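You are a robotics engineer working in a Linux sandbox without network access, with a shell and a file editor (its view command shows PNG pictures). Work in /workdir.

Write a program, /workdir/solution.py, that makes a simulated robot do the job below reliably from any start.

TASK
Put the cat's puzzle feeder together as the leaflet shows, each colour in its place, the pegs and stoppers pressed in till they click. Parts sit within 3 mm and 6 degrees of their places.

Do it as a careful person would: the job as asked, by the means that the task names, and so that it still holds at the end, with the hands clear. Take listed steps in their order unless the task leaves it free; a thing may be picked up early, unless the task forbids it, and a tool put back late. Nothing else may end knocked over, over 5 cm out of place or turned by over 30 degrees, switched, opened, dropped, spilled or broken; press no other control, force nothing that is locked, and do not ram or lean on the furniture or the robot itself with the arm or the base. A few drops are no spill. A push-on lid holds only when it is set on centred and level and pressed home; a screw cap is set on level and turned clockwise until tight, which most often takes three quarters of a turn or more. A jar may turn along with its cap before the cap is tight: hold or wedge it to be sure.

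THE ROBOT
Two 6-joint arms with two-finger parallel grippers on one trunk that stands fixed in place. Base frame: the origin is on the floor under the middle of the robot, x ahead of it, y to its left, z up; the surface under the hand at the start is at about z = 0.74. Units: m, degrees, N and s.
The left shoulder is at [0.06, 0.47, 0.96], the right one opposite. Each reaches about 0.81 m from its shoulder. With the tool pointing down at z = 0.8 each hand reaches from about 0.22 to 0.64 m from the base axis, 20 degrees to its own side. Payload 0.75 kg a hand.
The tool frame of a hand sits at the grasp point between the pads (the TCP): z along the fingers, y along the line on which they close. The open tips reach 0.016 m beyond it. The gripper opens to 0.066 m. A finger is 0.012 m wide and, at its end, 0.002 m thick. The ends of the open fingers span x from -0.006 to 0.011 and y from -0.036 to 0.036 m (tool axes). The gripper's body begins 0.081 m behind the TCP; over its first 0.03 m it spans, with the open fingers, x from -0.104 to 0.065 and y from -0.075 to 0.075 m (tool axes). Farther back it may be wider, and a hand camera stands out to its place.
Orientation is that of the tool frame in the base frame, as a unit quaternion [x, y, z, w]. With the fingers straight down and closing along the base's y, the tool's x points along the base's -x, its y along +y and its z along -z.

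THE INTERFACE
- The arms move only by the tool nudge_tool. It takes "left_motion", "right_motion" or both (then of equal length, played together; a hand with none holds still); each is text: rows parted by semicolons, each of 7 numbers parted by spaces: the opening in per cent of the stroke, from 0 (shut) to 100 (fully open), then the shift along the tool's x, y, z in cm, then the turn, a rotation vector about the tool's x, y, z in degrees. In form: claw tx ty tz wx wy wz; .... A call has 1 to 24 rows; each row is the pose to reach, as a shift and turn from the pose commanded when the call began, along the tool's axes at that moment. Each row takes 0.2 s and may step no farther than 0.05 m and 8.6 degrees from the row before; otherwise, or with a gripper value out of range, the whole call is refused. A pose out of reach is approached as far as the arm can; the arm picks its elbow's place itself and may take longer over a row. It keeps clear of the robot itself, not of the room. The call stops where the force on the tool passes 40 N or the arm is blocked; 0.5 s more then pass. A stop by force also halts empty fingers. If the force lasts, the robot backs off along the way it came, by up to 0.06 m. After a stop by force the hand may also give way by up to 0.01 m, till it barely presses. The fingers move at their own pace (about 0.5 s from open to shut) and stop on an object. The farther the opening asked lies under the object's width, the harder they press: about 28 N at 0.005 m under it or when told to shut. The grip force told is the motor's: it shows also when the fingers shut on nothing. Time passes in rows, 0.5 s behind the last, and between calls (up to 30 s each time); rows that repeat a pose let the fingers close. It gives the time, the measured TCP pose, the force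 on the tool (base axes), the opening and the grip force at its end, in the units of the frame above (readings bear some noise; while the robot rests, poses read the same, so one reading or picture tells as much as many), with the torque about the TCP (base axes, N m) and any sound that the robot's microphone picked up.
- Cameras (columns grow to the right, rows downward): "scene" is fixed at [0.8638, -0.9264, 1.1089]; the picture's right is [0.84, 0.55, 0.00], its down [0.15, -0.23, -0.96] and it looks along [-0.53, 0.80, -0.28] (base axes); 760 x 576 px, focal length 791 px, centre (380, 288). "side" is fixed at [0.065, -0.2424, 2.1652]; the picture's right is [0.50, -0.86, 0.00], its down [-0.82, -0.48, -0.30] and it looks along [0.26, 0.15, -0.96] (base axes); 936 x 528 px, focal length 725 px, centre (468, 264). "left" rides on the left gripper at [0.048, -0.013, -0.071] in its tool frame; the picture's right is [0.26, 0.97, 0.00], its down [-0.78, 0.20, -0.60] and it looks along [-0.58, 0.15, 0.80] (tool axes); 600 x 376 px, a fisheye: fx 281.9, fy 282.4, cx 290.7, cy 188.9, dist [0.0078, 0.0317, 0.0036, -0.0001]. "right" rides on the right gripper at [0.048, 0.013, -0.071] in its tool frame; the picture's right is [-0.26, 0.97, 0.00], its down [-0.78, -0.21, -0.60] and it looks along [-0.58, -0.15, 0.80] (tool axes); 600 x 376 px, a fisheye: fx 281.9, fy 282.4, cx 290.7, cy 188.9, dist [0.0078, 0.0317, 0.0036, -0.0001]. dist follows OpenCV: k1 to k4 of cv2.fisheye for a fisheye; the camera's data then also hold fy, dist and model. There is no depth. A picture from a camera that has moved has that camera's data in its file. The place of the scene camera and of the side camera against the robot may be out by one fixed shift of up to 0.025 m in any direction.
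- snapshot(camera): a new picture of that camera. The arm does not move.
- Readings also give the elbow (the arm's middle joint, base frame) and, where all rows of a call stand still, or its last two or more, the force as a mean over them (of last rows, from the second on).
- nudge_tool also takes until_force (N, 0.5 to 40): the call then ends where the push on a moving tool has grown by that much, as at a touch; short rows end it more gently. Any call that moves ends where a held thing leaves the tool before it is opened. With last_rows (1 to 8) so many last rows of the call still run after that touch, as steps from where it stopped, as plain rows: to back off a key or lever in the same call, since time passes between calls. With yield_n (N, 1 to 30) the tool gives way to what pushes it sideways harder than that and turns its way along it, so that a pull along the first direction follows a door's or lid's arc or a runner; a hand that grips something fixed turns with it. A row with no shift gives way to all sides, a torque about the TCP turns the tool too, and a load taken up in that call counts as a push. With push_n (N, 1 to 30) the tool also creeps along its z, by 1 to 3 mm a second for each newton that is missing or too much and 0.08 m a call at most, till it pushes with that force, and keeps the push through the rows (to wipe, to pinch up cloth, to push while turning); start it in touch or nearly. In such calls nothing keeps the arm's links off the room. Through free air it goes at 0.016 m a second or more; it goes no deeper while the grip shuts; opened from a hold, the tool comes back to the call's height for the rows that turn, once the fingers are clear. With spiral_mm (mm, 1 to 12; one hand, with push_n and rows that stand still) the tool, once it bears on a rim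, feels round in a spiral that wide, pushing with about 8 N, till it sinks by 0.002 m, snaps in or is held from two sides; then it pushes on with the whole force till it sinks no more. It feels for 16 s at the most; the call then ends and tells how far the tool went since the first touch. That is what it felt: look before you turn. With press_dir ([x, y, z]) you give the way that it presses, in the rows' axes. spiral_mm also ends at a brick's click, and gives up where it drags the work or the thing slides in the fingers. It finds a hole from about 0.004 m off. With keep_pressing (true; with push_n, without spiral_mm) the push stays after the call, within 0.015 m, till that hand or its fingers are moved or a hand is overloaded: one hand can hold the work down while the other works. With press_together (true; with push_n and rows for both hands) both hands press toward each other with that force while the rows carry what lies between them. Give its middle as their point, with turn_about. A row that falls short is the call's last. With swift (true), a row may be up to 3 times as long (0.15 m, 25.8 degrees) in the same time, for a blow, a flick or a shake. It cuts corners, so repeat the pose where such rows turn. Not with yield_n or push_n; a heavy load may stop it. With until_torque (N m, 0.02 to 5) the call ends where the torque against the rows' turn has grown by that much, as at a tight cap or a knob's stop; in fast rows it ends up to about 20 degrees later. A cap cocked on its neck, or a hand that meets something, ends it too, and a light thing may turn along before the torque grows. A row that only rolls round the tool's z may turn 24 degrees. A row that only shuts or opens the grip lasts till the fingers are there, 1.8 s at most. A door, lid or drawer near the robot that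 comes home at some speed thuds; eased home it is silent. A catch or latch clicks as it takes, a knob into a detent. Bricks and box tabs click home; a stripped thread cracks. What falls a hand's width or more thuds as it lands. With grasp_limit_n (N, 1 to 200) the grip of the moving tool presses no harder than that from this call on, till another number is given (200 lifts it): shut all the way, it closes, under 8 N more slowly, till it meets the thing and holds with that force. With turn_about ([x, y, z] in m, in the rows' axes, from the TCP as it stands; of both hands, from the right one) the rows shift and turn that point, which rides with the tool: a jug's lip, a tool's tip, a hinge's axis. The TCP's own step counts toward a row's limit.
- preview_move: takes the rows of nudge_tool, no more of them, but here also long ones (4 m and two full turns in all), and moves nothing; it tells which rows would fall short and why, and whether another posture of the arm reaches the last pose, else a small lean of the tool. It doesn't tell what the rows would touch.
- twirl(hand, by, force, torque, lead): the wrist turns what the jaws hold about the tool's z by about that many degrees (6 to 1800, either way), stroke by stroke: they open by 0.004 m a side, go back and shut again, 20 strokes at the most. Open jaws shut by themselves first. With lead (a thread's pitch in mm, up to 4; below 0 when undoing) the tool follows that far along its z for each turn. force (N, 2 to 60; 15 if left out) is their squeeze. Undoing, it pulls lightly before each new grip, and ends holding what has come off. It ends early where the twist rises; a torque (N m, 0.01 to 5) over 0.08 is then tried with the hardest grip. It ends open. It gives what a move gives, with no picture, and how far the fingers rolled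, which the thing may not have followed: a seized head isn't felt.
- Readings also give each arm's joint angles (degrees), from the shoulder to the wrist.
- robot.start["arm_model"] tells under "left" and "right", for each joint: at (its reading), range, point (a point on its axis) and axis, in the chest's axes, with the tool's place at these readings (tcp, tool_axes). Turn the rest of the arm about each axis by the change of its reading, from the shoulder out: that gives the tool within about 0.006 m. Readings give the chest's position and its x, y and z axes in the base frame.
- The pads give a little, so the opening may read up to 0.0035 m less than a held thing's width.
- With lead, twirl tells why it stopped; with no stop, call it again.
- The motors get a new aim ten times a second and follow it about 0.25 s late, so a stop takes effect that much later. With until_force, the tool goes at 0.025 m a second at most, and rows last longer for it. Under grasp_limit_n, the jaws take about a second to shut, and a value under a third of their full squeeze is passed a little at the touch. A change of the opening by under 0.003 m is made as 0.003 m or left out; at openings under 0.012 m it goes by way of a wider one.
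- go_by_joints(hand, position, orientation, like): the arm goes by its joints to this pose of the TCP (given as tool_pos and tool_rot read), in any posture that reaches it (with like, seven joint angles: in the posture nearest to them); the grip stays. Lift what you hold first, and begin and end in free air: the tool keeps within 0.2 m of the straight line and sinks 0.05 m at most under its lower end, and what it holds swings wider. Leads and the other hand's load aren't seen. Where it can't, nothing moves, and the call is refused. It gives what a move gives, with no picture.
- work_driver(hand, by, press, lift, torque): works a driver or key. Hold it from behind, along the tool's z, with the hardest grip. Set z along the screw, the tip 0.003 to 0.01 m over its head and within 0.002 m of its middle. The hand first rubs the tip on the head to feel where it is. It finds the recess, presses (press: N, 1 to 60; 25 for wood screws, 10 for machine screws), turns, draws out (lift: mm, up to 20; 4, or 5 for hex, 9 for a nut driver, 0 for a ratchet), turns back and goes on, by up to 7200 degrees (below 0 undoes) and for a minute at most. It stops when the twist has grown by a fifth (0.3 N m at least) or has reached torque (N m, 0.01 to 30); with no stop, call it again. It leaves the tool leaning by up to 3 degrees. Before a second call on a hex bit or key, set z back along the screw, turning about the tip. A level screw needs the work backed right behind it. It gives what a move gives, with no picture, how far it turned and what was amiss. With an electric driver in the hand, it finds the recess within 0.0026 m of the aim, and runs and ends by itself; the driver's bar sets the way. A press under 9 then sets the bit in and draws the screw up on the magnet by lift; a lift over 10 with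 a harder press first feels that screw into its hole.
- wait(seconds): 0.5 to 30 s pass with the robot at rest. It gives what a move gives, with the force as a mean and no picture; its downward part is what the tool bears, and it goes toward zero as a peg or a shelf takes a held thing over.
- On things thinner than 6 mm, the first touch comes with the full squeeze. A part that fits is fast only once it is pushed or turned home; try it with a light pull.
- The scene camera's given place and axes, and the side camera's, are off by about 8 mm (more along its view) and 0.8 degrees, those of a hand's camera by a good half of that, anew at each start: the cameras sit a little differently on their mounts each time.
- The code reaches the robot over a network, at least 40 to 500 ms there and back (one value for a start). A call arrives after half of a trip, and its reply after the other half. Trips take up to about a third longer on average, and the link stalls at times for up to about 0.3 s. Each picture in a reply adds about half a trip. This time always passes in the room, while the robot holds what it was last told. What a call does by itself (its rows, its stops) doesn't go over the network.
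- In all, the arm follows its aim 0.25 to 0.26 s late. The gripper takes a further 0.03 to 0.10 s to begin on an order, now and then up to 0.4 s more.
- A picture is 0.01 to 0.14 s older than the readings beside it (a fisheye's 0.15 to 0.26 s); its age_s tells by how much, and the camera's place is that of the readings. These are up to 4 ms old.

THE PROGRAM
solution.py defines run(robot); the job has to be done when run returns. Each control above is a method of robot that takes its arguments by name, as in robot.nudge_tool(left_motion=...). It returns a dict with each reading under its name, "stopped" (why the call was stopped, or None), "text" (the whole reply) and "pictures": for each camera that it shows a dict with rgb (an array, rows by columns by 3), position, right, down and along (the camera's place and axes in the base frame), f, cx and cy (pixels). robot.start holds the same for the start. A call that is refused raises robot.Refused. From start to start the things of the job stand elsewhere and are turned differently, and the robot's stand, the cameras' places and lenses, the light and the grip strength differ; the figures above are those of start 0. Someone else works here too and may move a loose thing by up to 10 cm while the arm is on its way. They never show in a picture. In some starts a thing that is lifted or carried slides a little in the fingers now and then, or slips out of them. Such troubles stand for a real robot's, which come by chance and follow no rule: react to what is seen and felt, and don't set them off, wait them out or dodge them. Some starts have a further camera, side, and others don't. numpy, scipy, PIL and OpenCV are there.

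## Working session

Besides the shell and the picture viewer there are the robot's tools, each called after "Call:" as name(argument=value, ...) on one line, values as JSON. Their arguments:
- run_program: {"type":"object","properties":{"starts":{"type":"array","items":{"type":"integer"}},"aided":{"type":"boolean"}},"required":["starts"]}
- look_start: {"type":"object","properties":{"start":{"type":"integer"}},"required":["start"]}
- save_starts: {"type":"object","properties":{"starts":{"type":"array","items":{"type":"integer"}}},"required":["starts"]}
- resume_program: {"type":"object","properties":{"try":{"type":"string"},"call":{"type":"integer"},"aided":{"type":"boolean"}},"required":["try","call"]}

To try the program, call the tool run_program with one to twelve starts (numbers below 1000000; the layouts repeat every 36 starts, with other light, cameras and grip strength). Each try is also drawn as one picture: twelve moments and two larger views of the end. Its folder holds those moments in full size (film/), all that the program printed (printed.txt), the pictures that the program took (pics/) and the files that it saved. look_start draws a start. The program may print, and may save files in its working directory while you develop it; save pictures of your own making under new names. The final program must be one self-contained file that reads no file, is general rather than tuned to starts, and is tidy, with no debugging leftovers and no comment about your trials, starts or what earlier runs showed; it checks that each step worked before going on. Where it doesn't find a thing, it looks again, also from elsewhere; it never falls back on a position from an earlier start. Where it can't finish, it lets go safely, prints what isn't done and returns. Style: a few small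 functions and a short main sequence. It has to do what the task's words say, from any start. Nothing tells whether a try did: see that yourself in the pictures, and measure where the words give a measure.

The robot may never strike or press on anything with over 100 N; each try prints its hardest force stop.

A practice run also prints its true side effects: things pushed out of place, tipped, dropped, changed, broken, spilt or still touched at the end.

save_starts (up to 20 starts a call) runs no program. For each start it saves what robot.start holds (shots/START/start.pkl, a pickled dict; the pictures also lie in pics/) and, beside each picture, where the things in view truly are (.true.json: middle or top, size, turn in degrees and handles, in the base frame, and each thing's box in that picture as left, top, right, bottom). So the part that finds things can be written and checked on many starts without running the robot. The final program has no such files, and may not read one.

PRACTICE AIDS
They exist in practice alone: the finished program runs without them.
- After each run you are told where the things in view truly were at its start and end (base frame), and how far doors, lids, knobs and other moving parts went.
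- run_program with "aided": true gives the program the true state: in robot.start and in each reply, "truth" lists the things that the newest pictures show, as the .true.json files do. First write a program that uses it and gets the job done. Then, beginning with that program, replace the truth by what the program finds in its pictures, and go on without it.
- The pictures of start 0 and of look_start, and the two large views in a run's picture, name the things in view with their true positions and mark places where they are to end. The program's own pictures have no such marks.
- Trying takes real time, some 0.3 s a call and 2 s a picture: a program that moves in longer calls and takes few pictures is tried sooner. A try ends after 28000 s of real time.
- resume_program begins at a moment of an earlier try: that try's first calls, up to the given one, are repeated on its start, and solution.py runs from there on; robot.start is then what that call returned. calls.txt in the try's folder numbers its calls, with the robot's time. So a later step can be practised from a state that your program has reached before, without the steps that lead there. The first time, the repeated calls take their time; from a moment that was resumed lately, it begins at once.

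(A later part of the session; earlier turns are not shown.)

```bash
cd /workdir; cat src/p8*.py
```

```text
# ---------------------------------------------------------------- finding

SEARCH_ORDER = [KIT[i] for i in (0, 5, 1, 7, 8, 9, 3, 4, 6, 2)]


def zigzag(us, vs):
    return [(u, v) for i, u in enumerate(us) for v in vs[::(-1) ** i]]


SURVEYS = [(zigzag((-0.13, -0.38), (-0.14, -0.03, 0.08)) + zigzag((0.13, 0.38), (0.08, -0.03, -0.14)), 0.28, 90),
           (zigzag((-0.47, -0.27), (-0.12, 0.12)) + [(0, -0.14), (0, 0.14)] + zigzag((0.27, 0.47), (0.12, -0.12)), 0.22, 45),
           (zigzag((-0.52, -0.34, -0.16), (-0.08, 0.18)) + zigzag((0.16, 0.34, 0.52), (0.18, -0.08)), 0.22, 135)]


def survey(cell, spots, distance, heading=90):
    """Looks at the spots in turn and adds the missing parts that show."""
    for spot in spots:
        view = cell.look_at(np.array([*spot[:2], 0]), distance, heading)
        cell.views = cell.views[-40:] + ([view] if view else [])
    for view in cell.views:
        cell.rig.register(view, cell.things())
    if not cell.parts:
        cell.find_leaflet()
        for arm in cell.arms:
            cell.balance(arm)
    cell.hints = []
    for kind in filter(cell.lacks, SEARCH_ORDER):
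        cell.search(kind, cell.views)
        for view in cell.views:
            view.maps.pop(kind.paint, None)


def hunt(cell, enough):
    """Looks round the place where a part was lost and then, till there is enough, all over and closely at faint finds."""
    if cell.lost_at is not None:
        near, cell.lost_at = cell.lost_at, None
        survey(cell, [near - 0.03 * Y, near + 0.05 * Y], 0.24)
    for spots, distance, heading in SURVEYS:
        if not enough():
            survey(cell, spots, distance, heading)
        if cell.hints and not enough():
            survey(cell, cell.hints[:6], 0.17, 180 - heading)
    for part in [part for part in cell.parts if part.score < SURE]:
        make_sure(cell, part)


def offset(kind, A, B):
    """How far apart (m) and how far turned (degrees) two poses of a part are, but for its symmetry."""
    turn = Rotation.from_matrix((inv(A) @ B @ kind.turns)[:, :3, :3]).magnitude().min()
    tilt = np.arccos(min(1, abs(A[:3, 2] @ B[:3, 2]) if len(kind.turns) > len(ROUND) else A[:3, 2] @ B[:3, 2]))
    return norm(carry(A, kind.shape.middle[None]) - carry(B, kind.shape.middle[None]))[0], (turn if kind.turns is HALF else tilt) / DEG


def within(kind, A, B, far, turned):
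    return np.less(offset(kind, A, B), (far, turned)).all()


def laid_flat(cell, kind, T):
    """The pose in which a part would rest squarely on what is under it, if T is near to one."""
    homes = [home for home in cell.homes(kind) if within(kind, home, T, 0.003, 6)]
    ups = np.vstack([Z, -Z, X, -X, Y, -Y] if kind.turns is HALF else [Z, -Z, unit(T[2, :3] * [1, 1, 0])]) @ T[:3, :3].T
    lean, middle = np.cross(ups[ups[:, 2].argmax()], Z), shift(carry(T, kind.shape.middle[None])[0])
    flat = middle @ twist([0, 0, 0, *lean]) @ inv(middle) @ T
    rim = carry(flat, kind.shape.points)
    rise = homes[0][2, 3] - flat[2, 3] if homes else (cell.terrain()(rim) - rim[:, 2]).max()
    return shift(rise * Z) @ flat if norm(lean) < 0.4 and abs(rise) < 0.004 else None


def recheck(cell, part, views):
    """The best fit of a resting part in fresh views, at its pose or at others near it."""
    kind = part.kind
    cell.parts.remove(part)
    best = cell.weigh(kind, part.pose, views, (2, 2, 1, 50, 50, 70), (3.5, 2.5, 1.5))
    if best.score < 0.75:
        masks = [cell.unexplained(view) for view in views]
        others = [cell.weigh(kind, T, views) for T in cell.guesses(kind, part.centre, views, masks, cell.terrain())]
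        best = max([best] + cell.apart(others),
                   key=lambda one: (one.score + 0.08 * (one is best)) / (1 + spill(kind.paint, kind.shape, one.pose, views)))
    flat = laid_flat(cell, kind, best.pose)
    if flat is not None:
        flat = cell.weigh(kind, flat, views, (1, 1, 0.08, 1.5, 1.5, 30), ())
        best = flat if flat.score > best.score - 0.08 else best
    cell.parts.append(part)
    return best


def make_sure(cell, part, view=None, least=LIKELY):
    """Rechecks a part in this view or, failing that, from two sides. One that doesn't show is forgotten."""
    views, finds = [], [recheck(cell, part, [view])] if view else []
    if not finds or finds[0].score < LIKELY:
        views = [view for view in (cell.look_at(part.centre, 0.17, heading) for heading in (45, 135)) if view]
        finds += [recheck(cell, part, views)] if views else [part]
    best = max(finds, key=lambda one: one.score)
    if best.score < least:
        forget(cell, part, views)
        raise Trouble(f"the {part.kind.name} isn't where it was")
    part.pose, part.score = best.pose, SURE


def forget(cell, part, views=()):
    cell.parts.remove(part)
    cell.views, cell.lost_at = list(views), part.centre
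    cell.blanks.append(part.centre)


# ---------------------------------------------------------------- handling

def check_hold(cell, arm):
    """Measures how the held part lies in the fingers: near to how it was taken, unless it has plainly slid."""
    if arm.width < 0.002:
        raise Trouble(f"the {arm.held.kind.name} slipped out")
    view = View(cell.watch(arm).picture, arm, False)
    view.pose, planes = arm.mount, faces(FINGER[0]) @ shift(-arm.width / 2 * Y)
    fingers = np.array([planes, planes * [1, -1, 1, 1]]) @ arm.mount
    (arm.grip, near), (slid, wide) = (
        fit_pose(arm.held.kind.shape, arm.first_grip, [view], np.array(sigma) * 1e-3, shift(TIP), lambda _: fingers, blurs=blurs, gap=0.008, trust=trust)
        for sigma, blurs, trust in (((0.7, 0.3, 0.7, 15, 20, 15), (2.5, 1.5), 0.1), ((3, 0.5, 3, 40, 150, 40), (6, 4, 2.5, 1.5), 0.02)))
    if wide.share > near.share + 0.1:
        arm.grip = arm.first_grip = slid


def follow_part(part, before, tool):
    """The tool's pose for a part that turned out to lie a little otherwise; round parts don't turn it about their axis."""
    middle = shift(part.kind.shape.middle)
    step = untwist(inv(before @ middle) @ part.pose @ middle)
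    step[5] *= part.kind.turns is HALF
    return before @ middle @ twist(step) @ inv(before @ middle) @ tool


def close_on(part, leg, tool):
    """Goes in from the stand-off and shuts the fingers. Returns whether they hold the part."""
    arm = leg.arm
    arm.creep(tool @ shift(-0.012 * Z))
    arm.step(tool)
    arm.squeeze(0)
    arm.grip = arm.first_grip = shift(-(inv(arm.tool()) @ tool @ shift(TIP))[1, 3] * Y) @ inv(arm.tool()) @ part.pose
    if abs(arm.width + 0.001 - leg.grasp.width) < (0.007 if leg.grasp.rough else 0.003) and arm.width > 0.002:
        return True
    arm.let_go(leg.opening)
    return False


def take(cell, part, leg):
    arm, before = leg.arm, part.pose
    stand_off = arm.joints(leg.tool @ shift(-BACK * Z))
    cell.use(arm)
    cell.travel(arm, stand_off, leg.opening)
    make_sure(cell, part, cell.watch(arm))
    tool = follow_part(part, before, leg.tool)
    if not within(part.kind, before, part.pose, 0.008, 20) or gaps(tool[None], np.vstack(hand(leg.opening)), cell.obstacles(part)).min() < -0.0045:
        raise Trouble(f"the {part.kind.name} lies otherwise")
    cell.use(arm)
    if norm(arm.tool()[:3, 3] - arm.tool(stand_off)[:3, 3]) > 0.015:
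        cell.travel(arm, stand_off, leg.opening)
        cell.watch(arm)
    if not close_on(part, leg, tool):
        forget(cell, part)
        raise Trouble(f"the fingers missed the {part.kind.name}")
    arm.held, cell.views = part, []
    arm.glide(shift(LIFT * Z) @ arm.tool())
    check_hold(cell, arm)


def pass_on(cell, part, first, second):
    giver, taker, kind = first.arm, second.arm, part.kind
    cell.travel(giver, giver.joints(first.offer))
    check_hold(cell, giver)
    hulls = np.vstack([cell.obstacles(part), giver.hulls() - BERTH / 2])
    air = Stop(part.pose).rate([taker], kind, [second.grasp], hulls)
    if np.isinf(air.cost).all():
        raise Trouble(f"the {kind.name} can't be passed on")
    second = air.leg(0)
    cell.travel(taker, taker.joints(second.tool @ shift(-BACK * Z)), second.opening)
    view, before = cell.look(taker), part.pose
    part.pose = fit_pose(kind.shape, before, [view], np.array([2, 2, 2, 20, 20, 20]) * 1e-3, shift(part.centre),
                         lambda view: giver.hulls() @ view.pose, blurs=(5, 3.5, 2.5, 1.5), gap=0.008, trust=0.1)[0]
    if not close_on(part, second, follow_part(part, before, second.tool)):
        raise Trouble(f"the other hand missed the {kind.name}")
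    taker.held = part
    giver.let_go(first.opening)
    cell.park(giver)
    check_hold(cell, taker)


class Placing:
    """Brings a held part to the best of the stops that its grip allows."""

    def __init__(self, cell, arm, stops):
        kind, hulls = arm.held.kind, cell.obstacles(arm.held)
        stops = [stop.rate([arm], kind, [Grasp(inv(arm.grip), arm.width + 0.002)], hulls) for stop in stops + last_resorts(cell, arm)]
        self.cell, self.arm, self.stop = cell, arm, min(stops, key=lambda stop: stop.cost.min() + stop.rest)
        if np.isinf(self.stop.cost).all():
            raise Trouble(f"the {kind.name} can't be put down")
        self.leg, depth = self.stop.leg(0), kind.shape.corners @ self.stop.pose[2, :3]
        self.turn, self.foot = inv(self.stop.pose) @ self.leg.tool @ arm.grip, kind.shape.corners[depth < depth.min() + 0.0015].mean(0)
        self.foot = carry(inv(self.turn), self.foot[None])

    def target(self):
        return (self.stop.pose if self.stop.goal is None else self.cell.rig.base @ self.stop.goal) @ self.turn

    def tool(self, height):
        """The tool's pose with the part this high over its place."""
        return shift(height * Z) @ self.target() @ inv(self.arm.grip)

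    def height(self):
        return (carry(self.arm.tool() @ self.arm.grip, self.foot) - carry(self.target(), self.foot))[0, 2]

    def is_in(self):
        return self.height() < 0.45 * self.stop.entry

    def press(self, height, forces, done, aside=np.eye(4)):
        self.arm.press(aside @ self.tool(height), carry(self.arm.grip, self.foot)[0], forces, done)

    def enter(self, attempt):
        """Lines the part up and lowers it into its hole. Later attempts aim a little aside, or feel for the hole."""
        arm, entry = self.arm, self.stop.entry
        aside = shift(RNG.normal(size=3) * [1, 1, 0] * (0.0006 if attempt > 1 else 0))
        arm.creep(self.tool(entry + 0.009))
        check_hold(self.cell, arm)
        arm.creep(aside @ self.tool(entry + 0.003))
        arm.step(aside @ self.tool(entry - 0.006))
        self.cell.rig.jolt(2e-4)
        if attempt in (3, 5, 7) and self.height() > entry - 0.003:
            arm.seek()
            self.cell.rig.jolt(0.0015)
        if self.height() < entry - arm.held.kind.lead:
            self.press(-0.001, (0, 3, 6), self.is_in)
        return self.is_in()

    def click(self):
        """Presses till it clicks, at need again a little to either side."""
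        link = self.cell.link
        for side in (0, 0.0012, -0.0012):
            aside = shift(side * self.target()[:3, 0])
            if side and not link.latched:
                self.arm.step(aside @ self.tool(0.006))
            self.press(0, (7, 12, 17, 22), lambda: link.latched, aside)

    def lower(self):
        arm, kind, entry = self.arm, self.arm.held.kind, self.stop.entry
        self.cell.travel(arm, arm.joints(self.tool(entry + 0.025)))
        check_hold(self.cell, arm)
        if not entry:
            arm.creep(self.tool(0.008))
        elif not any(map(self.enter, range(8))):
            raise Trouble(f"the {kind.name} won't go in")
        if kind.clicks and self.stop.goal is not None:
            self.click()
        else:
            self.press(-0.001, (0, 3) if entry else (0,), lambda: self.height() < 0.0015)
        arm.anchor()


def push_home(cell, part, goal):
    """Presses a part in from above with the shut fingertips."""
    top = (0, part.kind.shape.corners[:, 2].max(), 0)
    pokes = pinches(0, 0, STEEP, top) + pinches(0, 0, STEEP, top, turn=ACROSS)
    stop = Stop(cell.rig.base @ goal).rate(cell.arms, part.kind, pokes, cell.obstacles(part))
    if np.isfinite(stop.cost).any():
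        leg = stop.leg(stop.cost.argmin())
        cell.use(leg.arm)
        cell.travel(leg.arm, leg.arm.joints(shift(0.035 * Z) @ leg.tool), 0)
        cell.watch(leg.arm)
        leg.arm.creep(shift(0.012 * Z) @ leg.tool)
        leg.arm.press(leg.tool, TIP, (0, 8, 14, 20, 26), lambda: cell.link.latched)
        part.goal = goal if cell.link.latched else None
        leg.arm.glide(shift(LIFT * Z) @ leg.tool)


def put(cell, arm, stops):
    """Puts the held part at one of the stops and checks it there: by its click, or else by sight."""
    part, kind, link, placing = arm.held, arm.held.kind, cell.link, Placing(cell, arm, stops)
    goal, link.latched = placing.stop.goal, False
    try:
        placing.lower()
    except Trouble:
        if not (link.latched and placing.is_in()):
            raise
    part.pose, part.goal = placing.target(), goal if link.latched else None
    arm.let_go(placing.leg.opening)
    if goal is not None and link.latched:
        return
    part.goal = None
    make_sure(cell, part, cell.watch(arm), FAINT if placing.stop.entry else LIKELY)
    if goal is not None and kind.clicks and within(kind, part.pose, placing.target(), 0.01, 10):
        push_home(cell, part, goal)
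    elif not kind.clicks and within(kind, part.pose, placing.target(), 0.0025, 5):
        part.goal = goal


def recover(cell):
    """After trouble: backs both hands off, finds a moved base again and puts down what is still held."""
    for arm in sorted(cell.arms, key=lambda arm: arm.held is not None):
        hulls, part = cell.obstacles(arm.held), arm.held
        if part and arm.width < 0.002:
            arm.held = None
            forget(cell, part)
        if arm.held and part.centre[2] < 0.13:
            arm.glide(shift(0.025 * Z) @ arm.tool())
        elif not arm.held and gaps(arm.tool()[None], np.vstack(hand(arm.width)), hulls).min() < 0.015:
            arm.let_go(max(arm.opening, arm.width + 0.008))
    if cell.stray:
        cell.find_base()
    for arm in cell.arms:
        if arm.held:
            check_hold(cell, arm)
            put(cell, arm, chart(cell, arm.held, arm.held.kind.goals[0], arm.held.kind.grasps, cell.obstacles(arm.held))[1:])


def move(cell, part, goal, doubt, aside=False):
    legs, stops = plan(cell, part, goal, doubt, aside)
    take(cell, part, legs[0])
    if legs[1:]:
        pass_on(cell, part, *legs)
    put(cell, legs[-1].arm, stops)


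def persist(cell, action, done, tries=20):
    """Repeats an action, with more doubt after each trouble, till it is done. Raises the last trouble if it never is."""
    trouble, troubles = None, 0
    for _ in range(tries):
        try:
            if trouble:
                recover(cell)
            trouble = None
            if not done():
                action(min(0.4 * troubles, 2))
        except Trouble as new:
            trouble, troubles = new, troubles + 1
        if done() and not trouble:
            return
    raise trouble or Trouble("it didn't stay in place")


# ---------------------------------------------------------------- the job

def take_stock(cell):
    """Finds the parts, and puts aside those that would be out of reach by the time of their step."""
    def complete():
        return not any(map(cell.lacks, KIT))

    def stuck():
        return [part for part in cell.parts if trapped(cell, part)]

    def advance(doubt):
        hunt(cell, complete)
        for part in RNG.permutation(stuck())[:1]:
            move(cell, part, part.kind.goals[0], doubt, True)

    persist(cell, lambda _: cell.orient(), lambda: cell.leaflet is not None, 3)
    with suppress(Trouble):
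        persist(cell, advance, lambda: complete() and min(part.score for part in cell.parts) >= SURE and not stuck(), 8)


def fit_part(cell, kind, goal):
    """Brings a part of the kind to the goal, at need by way of other stops."""
    def advance(doubt):
        hunt(cell, lambda: cell.loose(kind))
        if not cell.loose(kind):
            raise Trouble(f"no {kind.name} was found")
        move(cell, choose(cell, cell.loose(kind), goal, doubt), goal, doubt)
    persist(cell, advance, lambda: any(part.goal is goal for part in cell.parts))


def hardest_first(cell, goals):
    shoulders = carry(cell.rig.robot, np.array([[0.06, 0.47, 0.96], [0.06, -0.47, 0.96]]))
    return sorted(goals, key=lambda goal: -norm(shoulders - (cell.rig.base @ goal)[:3, 3]).min())


def assemble(cell):
    for kind in KIT:
        for goal in hardest_first(cell, kind.goals):
            fit_part(cell, kind, goal)


def inspect(cell):
    """Looks once more at the fences and the covers, which only rest in their places. One that has left it counts as loose."""
    for word in ("fence", "cover"):
        parts = [part for part in cell.parts if part.kind.name.endswith(word)]
        view = cell.look_at(np.mean([part.centre for part in parts], 0), 0.19)
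        for part in parts if view and not cell.stray else []:
            goal, part.goal = part.goal, None
            with suppress(Trouble):
                make_sure(cell, part, view, FAINT)
                part.goal = goal if within(part.kind, part.pose, cell.rig.base @ goal, 0.004, 12) else None


def clear_hands(cell):
    """Puts down what is still held and takes both hands away."""
    with suppress(Trouble):
        recover(cell)
    for arm in cell.arms:
        with suppress(Trouble):
            cell.park(arm)


def run(robot):
    cell = Cell(robot)
    try:
        take_stock(cell)
        assemble(cell)
        inspect(cell)
        assemble(cell)
    except Trouble as trouble:
        fitted = [part.kind for part in cell.parts if part.goal is not None]
        print(f"Stopped: {trouble}. Not done:", ", ".join(kind.name for kind in KIT if fitted.count(kind) < len(kind.goals)))
    clear_hands(cell)
```

```bash
cd /workdir/dev; export OMP_NUM_THREADS=1 OPENBLAS_NUM_THREADS=1; cat hooks.py; cat extra.py; cat ins.py; cat rp.py; cat tr.sh sumr.sh
```

```text
"Logging wrappers; patches the globals of solution.py."
import time, pickle, os, traceback, numpy as np, cv2, re
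np.set_printoptions(linewidth=200,precision=1,suppress=True)
class Out(BaseException): pass
class Spy:
    def __init__(s,robot): s.r=robot; s.start=robot.start; s.Refused=robot.Refused; s.f=open('log.pkl','wb'); s.n=0; s.last=robot.start; s.on=lambda *a:0; s.put('start',{},robot.start)
    def put(s,m,k,r):
        r=dict(r); r['pictures']={c:{a:b for a,b in p.items() if a!='rgb'} for c,p in r.get('pictures',{}).items()}
        pickle.dump((m,k,r),s.f); s.f.flush()
    def __getattr__(s,name):
        fn=getattr(s.r,name)
        def call(**k):
            r=fn(**k); s.n+=1; s.last=r; s.put(name,k,r); s.on(name,k,r); return r
        return call
def restore(G,c,path):
    d=pickle.load(open(path,'rb')); K=G['KIT']; c.rig.__dict__.update(d['rig']); c.leaflet=d['leaflet']; c.oriented=True
    c.parts=[G['Part'](K[i],T,None if g is None else K[i].goals[g],s) for i,T,g,s in d['parts']]
    for a,e in zip(c.arms,d['arms']):
        for k in ('mount','gains','opening','order','bias','grip'): setattr(a,k,e[k])
        a.first_grip=a.grip; a.held=None if e['held'] is None else c.parts[e['held']]
    return d
def install(G):
    F=open('trace.txt','w'); S={}; os.makedirs('v',exist_ok=True); inv,carry,untwist,shift=G['inv'],G['carry'],G['untwist'],G['shift']; MM=np.repeat([1e3,57.3],3)
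    def log(*a): print('%4d'%S['spy'].n,*a,file=F,flush=True)
    G['log']=log
    def safe(f,*a,**k):
        try: return f(*a,**k)
        except Exception: log('HOOK',traceback.format_exc()[-300:])
    def wrap(owner,name,before=None,after=None):
        old=owner.get(name) if isinstance(owner,dict) else getattr(owner,name,None)
        if old is None: return print('no hook',name)
        def new(*a,**k):
            t=safe(before,*a,**k) if before else None
            r=old(*a,**k)
            if after: safe(after,r,t,*a,**k)
            return r
        owner.__setitem__(name,new) if isinstance(owner,dict) else setattr(owner,name,new)
    def shot(tag,view,items):
        im=cv2.resize(view.rgb,None,fx=2,fy=2,interpolation=cv2.INTER_CUBIC); cell=S['cell']
        for shape,T,col,gap in [(G['BASE'],cell.rig.base,(0,255,255),.02),(G['MAT'],np.eye(4),(0,255,0),.03)]+[(a,b,(255,0,255),.012) for a,b in items]:
            C=inv(view.pose)@T
            for u in view.project(carry(C,view.outline(shape,C,gap)[0])): cv2.circle(im,tuple(int(x) for x in ((u+.5)*2-.5)*16),14,col,-1,cv2.LINE_AA,4)
        cv2.imwrite('v/%04d_%s.jpg'%(S['spy'].n,tag),im[...,::-1])
    def on(name,k,r):
        if time.time()-S['t']>G.get('LIMIT',3000) or os.path.exists('/tmp/stop') or os.path.exists('stop'): raise Out()
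        extra=[l for l in r['text'].split('\n') if not re.match(r'(time_s|left_|right_|chest|left joints allow|right joints allow|stops so far)',l) and l.strip()]
        if extra and name!='snapshot': log('   TEXT',' | '.join(extra)[:300])
    def lean(T): return '%.0f'%(np.degrees(np.arccos(-T[2,2]))*(1 if T[2,0]<0 else -1))
    def save(tag):
        c=S['cell']; K=G['KIT']
        pickle.dump(dict(n=S['spy'].n,rig=c.rig.__dict__,leaflet=c.leaflet,parts=[(K.index(p.kind),p.pose,None if p.goal is None else [g is p.goal for g in p.kind.goals].index(True),p.score) for p in c.parts],
            readings={k:v for k,v in c.link.readings.items() if k!='pictures'},
            arms=[dict(mount=a.mount,gains=a.gains,opening=a.opening,order=a.order,bias=a.bias,grip=a.grip,q=a.q,width=a.width,held=c.parts.index(a.held) if a.held else None) for a in c.arms]),open('v/%04d_%s.pkl'%(S['spy'].n,tag),'wb'))
    Cell,Arm,Rig,Placing=G['Cell'],G['Arm'],G['Rig'],G['Placing']
    def born(r,t,c,robot):
        S.update(cell=c)
        if G.get('RESUME'): S['spy'].n=restore(G,c,G['RESUME'])['n']
    wrap(Cell,'__init__',after=born)
    def complain(s,t):
        Exception.__init__(s,t)
        if 'no way there' in t: return log('   (refused)')
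        log('TROUBLE',t); S['T'].append('%d:%s'%(S['spy'].n,str(t)[:28]))
    G['Trouble'].__init__=complain
    wrap(G,'fit',before=lambda *a,**k:0,after=lambda r,*a,**k:S.update(fits=(S.get('fits',[])+[r])[-3:]))
    def looked(v,t,c,a):
        f=S['fits'][-1]; S.update(view=v,reg=f); d=(c.rig.state[:3]-t)*[1e3,1e3,57.3]
        if c.stray or f.share<.6 or abs(d).max()>.7: log('   look',f.hits,f.counts,'STRAY'*c.stray,'base moved',d)
        if c.stray: shot('stray',v,[])
    wrap(Cell,'look',before=lambda c,a:c.rig.state[:3].copy(),after=looked)
    wrap(Cell,'find_base',before=lambda c:log('find_base'))
    wrap(G,'survey',after=lambda r,t,c,*a:log('survey',len(c.views),' '.join('%s%d'%(p.kind.name[:2],100*p.score) for p in c.parts if p.goal is None),'missing',[k.name for k in G['KIT'] if c.lacks(k)],'hints',len(c.hints)))
    wrap(G,'fit_part',before=lambda c,k,g:not any(p.goal is g for p in c.parts) and (log('=====',k.name,g[:3,3]*1e3),S.update(n0=S['spy'].n)),after=lambda r,t,c,k,g:t and (log('DONE',k.name,S['spy'].n-S['n0']),S['R'].append(k.name[:2])))
    wrap(G,'inspect',before=lambda c:log('INSPECT'),after=lambda r,t,c:S['R'].append('ok' if sum(p.goal is not None for p in c.parts)==20 else 'REDO'))
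    wrap(G,'plan',before=lambda *a:save('plan'),after=lambda r,t,c,p,g,doubt,*a:log('plan',p.kind.name,p.centre*1e3,'up',p.pose[2,:3],' > '.join('%s%s w%.0f o%.0f lean %s c%.1f'%(l.arm.name,'*'*l.grasp.rough,l.grasp.width*1e3,l.opening*1e3,lean(l.tool),l.grasp.cost) for l in r[0]),'doubt %.1f'%doubt,a))
    wrap(G,'recheck',before=lambda c,p,v:p.pose,after=lambda b,T,c,p,views:(log('  recheck %.2f'%b.score,np.array(G['offset'](p.kind,T,b.pose))*[1e3,1]),shot('check',views[-1],[(p.kind.shape,b.pose)])))
    wrap(G,'close_on',after=lambda r,t,p,l,tool:r and log('  closed w%.1f'%(l.arm.width*1e3),'miss',untwist(inv(tool)@l.arm.tool())*MM))
    wrap(Arm,'let_go',before=lambda a,o:(S.pop('ins',0),log('  let_go w%.1f'%(a.width*1e3))))
    def grip(r,old,c,a):
        at=shift(G['TIP']); f,w=S['fits'][-2:]; v=S['view']
        log('  grip %d/%d w%.1f'%(f.hits.sum(),f.counts.sum(),a.width*1e3),untwist(inv(at)@a.grip@inv(old)@at)*MM,'slid %.2f reg %d/%d'%(w.share-f.share,S['reg'].hits.sum(),S['reg'].counts.sum())); shot('grip',v,[(a.held.kind.shape,v.pose@inv(a.mount)@a.grip)])
    wrap(G,'check_hold',before=lambda c,a:a.grip,after=grip)
    wrap(Placing,'__init__',after=lambda r,t,p,c,a,stops:(S.update(ins=p),log('  place','GOAL' if p.stop.goal is not None else 'rack' if p.stop.entry else 'last' if p.stop.rest>150 else 'spot',p.target()[:3,3]*1e3,'cost %.1f rest %.1f lean %s q'%(p.stop.cost.min(),p.stop.rest,lean(p.tool(0))),(a.joints(p.tool(0))*57.3).round())))
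    def sent(r,t,a,*x,**k):
        p=S.get('ins')
        if p and p.arm is a and a.held:
            d=(carry(a.tool()@a.grip,p.foot)-carry(p.target(),p.foot))[0]-[0,0,p.stop.entry]
            log('     at',d*1e3,untwist(a.tool()@inv(p.tool(0)))[3:]*57.3,'F',np.array(S['spy'].last[a.name+'_contact_force']).round())
    wrap(Arm,'go',after=sent); wrap(Arm,'anchor',after=sent)
    wrap(Arm,'seek',before=lambda a:log('   seek'))
    wrap(G,'push_home',before=lambda *a:log('  push_home'))
    wrap(G,'recover',before=lambda *a:(S.pop('ins',0),log('  recover')))
    oldfp=G['fit_pose']
    def fit_pose(shape,T,views,*a,**k):
        r=oldfp(shape,T,views,*a,**k)
        if k.get('trust')==0.1 and k.get('blurs')[0]==5: safe(lambda:(log('  passed %d/%d'%(r[1].hits.sum(),r[1].counts.sum()),r[1].x*MM),shot('pass',views[0],[(shape,r[0])])))
        return r
    G['fit_pose']=fit_pose
    def routed(path,t,c,a,start,end):
        sp=np.vstack(G['hand'](a.width)); h=np.vstack([c.obstacles(a.held),c.other(a).hulls()])
        if a.held: sp=np.vstack([sp,np.c_[carry(a.grip,a.held.kind.shape.samples),np.zeros(40)]])
        P=[start]+path; Q=np.vstack([np.linspace(u,v,6) for u,v in zip(P,P[1:])]); g=G['gaps'](a.tool(Q),sp,h).min(1)
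        if g.min()<.004: log('   ROUTE gap %.1f at %d/%d ends %.1f %.1f'%(g.min()*1e3,g.argmin(),len(g),g[0]*1e3,g[-1]*1e3))
    wrap(Cell,'route',after=routed)
    real=G['run']
    def run(robot):
        S.update(spy=Spy(robot),T=[],R=[],t=time.time()); S['spy'].on=on; t=time.time()
        try: real(S['spy'])
        except Out: print('OUT')
        except Exception: log(traceback.format_exc()); print('CRASH',traceback.format_exc()[-300:])
        safe(save,'end'); line=' '.join(S['R'])+' | calls %d troubles %d real %.0f cpu %.0f'%(S['spy'].n,len(S['T']),time.time()-t,time.process_time()); print(line); log('END',line)
    return run
LIMIT=4200
"Lists the heights of each insertion."
import re,sys,glob
for f in sorted(sum((glob.glob(f'/workdir/runs/{a}/trace.txt') for a in sys.argv[2:]),[])):
    kind=None; line=None
    for l in open(f):
        if l[5:10]=='plan ': kind=re.match(r'plan (.*?) \[',l[5:]).group(1); w=re.findall(r' w(\d+).*? c([\d.]+)',l)[-1]
        m=re.search(r'place (GOAL|rack).*lean (-?\d+)',l)
        if m: line=f'{f.split("start")[1][:-10]}@{l[:4].strip()} {kind[:4]} {m.group(1)[0]} w{w[0]} c{w[1]} l{m.group(2)}:'; prev=9
        elif line and ' at [' in l:
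            x,y,z=map(float,re.search(r'at \[(.*?)\]',l).group(1).split())
            if z<prev-.0 and z<0.3 or prev<.3 and z<.3: line+=' %.1f'%z+('(%.0f)'%(x*x+y*y)**.5 if x*x+y*y>6 else '')
            elif prev<.3: line+=' /'
            prev=z
        elif line and 'seek' in l: line+=' S'
        elif line and 'snap' in l: line+=' !'
        elif line and ('let_go' in l or 'TROUBLE' in l):
            if re.match(sys.argv[1],kind): print(line+(' T' if 'TROUBLE' in l else ''))
            line=None
"Helpers to revisit a logged run."
from tools import *
import pickle, hooks, core
class Dead:
    def __init__(s,start): s.start=start
class Run:
    def __init__(s,name):
        s.dir=glob.glob('/workdir/runs/'+name)[0]; s.L=load(s.dir+'/log.pkl'); s.saves=sorted(glob.glob(s.dir+'/v/*.pkl'))
        s.snaps=[n for n,(m,k,r) in enumerate(s.L) if m=='snapshot']; s.files=sorted(f for f in glob.glob(s.dir+'/pics/*.png') if not f.split('/')[-1].startswith('000'))
        s.files.sort(key=lambda f:int(f.split('/')[-1].split('_')[0]))
    def picture(s,n):
        m,k,r=s.L[n]; p=dict(r['pictures'][k['camera']]); f=s.files[s.snaps.index(n)]; assert k['camera'] in f; p['rgb']=cv2.imread(f)[...,::-1].copy(); return p
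    def readings(s,n):
        r={}
        for m,k,x in s.L[max(0,n-6):n+1]: r.update(x)
        return r
    def cell(s,n,after=False):
        F=[f for f in s.saves if int(f.split('/')[-1][:4])<=n] or s.saves[:1]
        c=Cell(Dead(s.L[0][2])); hooks.restore(core.__dict__,c,s.saves[min(len(F),len(s.saves)-1)] if after else F[-1]); c.link.readings=s.readings(n); return c
    def view(s,c,n):
        c.link.readings=s.readings(n); arm=[a for a in c.arms if a.name==s.L[n][1]['camera']][0]; return View(s.picture(n),arm)
# tr.sh RUN from to : compact trace
awk -v a=$2 -v b=$3 '$1>=a && $1<=b' /workdir/runs/$1/trace.txt | sed -E 's/ +/ /g; s/\[ /[/g; s/\. / /g; s/\.\]/]/g; s/-0 /0 /g' | cut -c1-${4:-130}
# sumr.sh RUN : steps and troubles in one line each
grep "TROUBLE\|DONE\|find_base\|STRAY\|CRASH\|HOOK\|INSPECT\|TEXT" /workdir/runs/$1/trace.txt | grep -v "heard: snap" | sed -E 's/ +/ /g; s/TROUBLE/T/; s/DONE /+/; s/the //g' | cut -c1-${2:-60} | tr '\n' ';'; echo
```

```bash
cd /workdir/dev; export OMP_NUM_THREADS=1 OPENBLAS_NUM_THREADS=1; python ins.py '.*peg' '018*' | cut -c1-220
```

```text
253@284 tall G w18 c0.0 l-45: -4.5 -8.2 -10.0 ! -14.1 -13.9
253@334 tall G w18 c0.0 l-40: -4.3 -8.5 -10.4 ! -13.8 -13.7
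253@364 tall G w18 c0.0 l56: -0.0 / -1.6 -3.6 -8.0 -8.5 ! -12.9 -12.8
253@423 shor G w18 c0.0 l-45: -5.2 -8.8 ! -14.9 -14.8
253@473 shor G w18 c0.0 l-11: -3.4 -8.0 ! -13.1 -13.0
253@500 shor G w18 c0.0 l60: -1.7 -4.9 -7.3 -8.4 -9.2 -10.2 ! -14.7 -14.5
254@333 tall G w18 c0.0 l-60: -3.8 -8.0 ! -13.4 -13.4
254@360 tall G w18 c0.0 l-55: -2.2 -8.1 ! -12.5 -12.5
254@409 tall G w18 c0.0 l-44: -4.1 -8.7 ! -13.2 -13.2
254@436 shor G w18 c0.0 l-45: -2.1 -7.9 -8.7 -9.4 ! -13.4 -13.3
254@468 shor G w18 c0.0 l-44: -3.5 -8.0 ! -12.6 -12.6
254@537 shor G w18 c0.0 l-40: -4.7 -10.3 -11.6 ! -15.3 -15.3
257@306 tall G w18 c0.0 l60: -2.7 -7.3 ! -12.4 -12.3
257@356 tall G w18 c0.0 l-45: -1.3 -1.5(5) -7.3(4) -8.5(4) -9.3(3) ! -13.5 -13.4
257@390 tall r w18 c0.0 l-60: -6.0 -13.6 -13.6
257@417 tall G w18 c0.0 l-10: -3.3 -7.7 ! -12.3 -12.4
257@451 shor G w18 c0.0 l55: -0.9 / -3.1 -3.9(4) -5.7(3) -5.7(3) / -3.0 -4.4(4) -4.7(4) -4.8(4) / -1.6(4) S -8.7 -9.2 -9.3 -9.3 -9.5 -6.6 -8.9 ! -13.3 -13.3
257@525 shor G w18 c0.0 l55: -0.6 / -3.1 -4.5(4) -4.6(4) -6.7(4) / -1.8 -6.6(3) -6.5(3) -6.5(3) / -2.1 S -7.5 -9.1 ! -12.8 -12.8
257@623 shor G w18 c0.0 l-45: T
257@632 shor r w18 c0.0 l-45: -6.5 -14.3 -14.3
257@658 shor G w18 c0.0 l10: -4.0 -8.3 ! -12.7 -12.7
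267@314 tall G w18 c0.0 l-40: -3.4 -8.0 -9.4 ! -13.2 -13.1
267@365 tall G w18 c0.0 l-50: -3.0 -4.6 -10.6 -10.7 ! -14.5 -14.3
267@410 tall G w18 c0.0 l-60: -2.5 -4.0(3) -7.9(3) -9.2 ! -13.5 -13.2
267@455 shor G w18 c0.0 l-40: -0.0 -1.9 -7.1 -8.1 ! -11.9 -11.8
267@522 shor G w18 c0.0 l-43: -2.3 -3.0 -8.2 -8.6 ! -12.4 -12.3
267@567 shor G w18 c0.0 l12: -3.8 -8.2 ! -13.5 -13.4
274@292 tall G w18 c0.0 l-55: -4.2 -8.7 -10.1 ! -13.7 -13.4
274@342 tall G w18 c0.0 l-49: -3.1 -7.5 ! -12.5 -12.3
274@404 tall G w18 c0.0 l-36: -3.8 -8.6 ! -13.5 -13.3
274@444 shor G w18 c0.0 l-31: -2.6 -7.1 -7.9 ! -11.9 -11.8
274@495 shor G w18 c0.0 l52: -2.5 -3.4 -8.8 -9.9 ! -13.5 -13.2
274@527 shor G w18 c0.0 l-44: -3.6 -6.0 -9.9 -10.8 ! -14.9 -14.6
276@698 tall G w18 c0.0 l-49: -3.9 -9.2 -11.5 ! -15.4 -15.2
276@748 tall G w18 c0.0 l-50: -3.9 -8.6 ! -13.5 -13.3
276@795 tall G w18 c0.0 l-50: -3.1 -8.1 ! -12.8 -12.7
276@822 shor G w18 c0.0 l59: -1.5 -6.2 -6.3 -6.3 / -2.6 -3.6(3) -4.0(3) -4.6(3) / -1.5(4) -2.2(5) -3.1(5) -3.5(5) / -0.7(3) S -1.1(3) -2.4(5) -2.7(5) -3.3(6) / -1.7 -3.0(5) -3.4(5) -4.0(6) / -4.2(3) -4.6(4) -5.3(5) -5.4(
276@987 shor G w18 c0.0 l-45: -2.8 -8.3 -9.8 ! -13.3 -13.1
276@1017 shor G w18 c0.0 l55: -1.9 -6.5 -6.7 -7.1 / -2.9 -7.1 -7.3 -8.0 -8.7 -9.1 ! -13.9 -13.6
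276@1086 shor G w18 c0.0 l-45: -3.7 -5.8 -9.8 -10.1 ! -14.1 -13.9
280@998 tall G w18 c0.0 l-45: -2.1(3) -8.2(4) -9.0(3) -9.4(3) -10.0(3) ! -14.5 -14.4
280@1052 tall G w18 c0.0 l-37: -4.7 -9.2 ! -14.2 -14.1
280@1080 tall G w18 c0.0 l-44: -3.8 -8.5 ! -12.0 -12.0
280@1133 shor G w18 c0.0 l-39: -2.9 -7.0(3) -7.1(3) -7.2(3) -7.3(3) -7.8(3) -8.2(3) ! -14.0 -13.8
280@1185 shor G w18 c0.0 l21: -3.8 -7.5 -9.3 ! -13.0 -12.9
280@1214 shor r w18 c0.0 l-55: -5.5 -12.8 -12.8
280@1240 shor G w18 c0.0 l10: -3.8 -8.4 ! -12.3 -12.3
282@202 tall G w18 c0.0 l-50: -0.8 / -1.7 -7.0 -7.0(2) -7.5 -7.7 ! -11.5 -11.7
282@243 tall G w18 c0.0 l60: -3.0 -6.7(4) -7.3(3) -8.9 ! -36.7(12) T
282@294 tall G w18 c0.0 l-45: -2.8 -7.6 -9.2 ! -12.7 -13.0
282@343 shor G w18 c0.0 l-45: -3.8 -4.5(3) -7.2(3) -7.2(3) -7.2(3) -7.4(3) -9.0 -7.7 -9.4 -10.3 ! -14.4 -14.6
282@399 shor G w18 c0.0 l-46: -3.4 -5.7(3) -7.9(3) -8.2 ! -14.3 -14.1
282@488 shor G w18 c0.0 l-45: -3.0 -4.9 -9.4 -10.1 ! -13.7 -13.9
287@196 tall G w18 c0.0 l-51: 0.2 -3.1 -7.7 ! -12.9 -12.8
287@244 tall G w18 c0.0 l-50: -1.5 -8.1 -9.4 ! -13.0 -12.9
287@286 tall G w18 c0.0 l-39: -3.3 -7.0 -7.9 ! -12.1 -12.2
287@315 shor G w18 c0.0 l-50: -2.0 -6.8(3) -6.9(3) -7.4(3) -7.7(3) -8.0(3) -8.3(3) -9.6 ! -13.1 -13.1
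287@354 shor G w18 c0.0 l-42: -1.8 -5.0 -5.2 -5.3 / -0.6 / -2.1 S -5.8 -6.0(3) -6.0(3) -6.0(3) / -0.9 / -2.5 S -5.7(3) -5.9(4) -5.9(4) -5.9(4) / -1.4 -6.0(3) -6.2(3) -6.6(3) / -2.9 S -7.8(3) -7.9(3) -8.1(3) -8.2(3) -9.0(
287@473 shor G w18 c0.0 l50: -0.5 / -0.5(3) / -0.3 S -1.9(7) -4.0(5) -4.1(6) -4.4(7) / -1.4 -2.8(5) -3.1(5) -3.4(5) / -3.2 -5.6(4) -6.3(5) -6.3(5) / -6.4 -7.7(3) -8.2(3) -8.7(3) -13.0 -20.6 -8.4 -20.7(5) -20.8(5) -21.2(5
287@597 shor G w18 c0.0 l-40: -1.3 -1.8(7) -1.9(8) -4.9(7) / -0.7 / -0.9(4) / -1.0 S -0.8(4) / -0.8 / -0.6(3) S -0.8 / -1.3 -2.8(7) -2.9(8) -3.0(8) / -0.7 S -3.4(5) -7.4(9) -7.7(9) -8.2(9) -9.2(9) -10.1(9) -6.8 -12.9 -13
287@730 shor G w18 c0.0 l-49: -1.9 -5.2(3) -5.1(3) -5.2(3) / -1.4 -3.8 -4.2(4) -5.9(3) / -2.0 -3.6(3) -3.8(4) -4.0(4) / -2.5 S -5.2 -5.4 -5.5(3) -5.6(3) / -2.6 -3.0(4) -3.4(4) -3.8(5) / -1.5 S -6.7 -6.8 -6.9 -6.9 / -2.3 
287@853 shor r w18 c0.0 l-52: -7.0 -8.4 -8.5 -8.6 -8.3
287@890 shor G w18 c0.0 l-0: -3.7 -8.7 ! -13.2 -12.9
```

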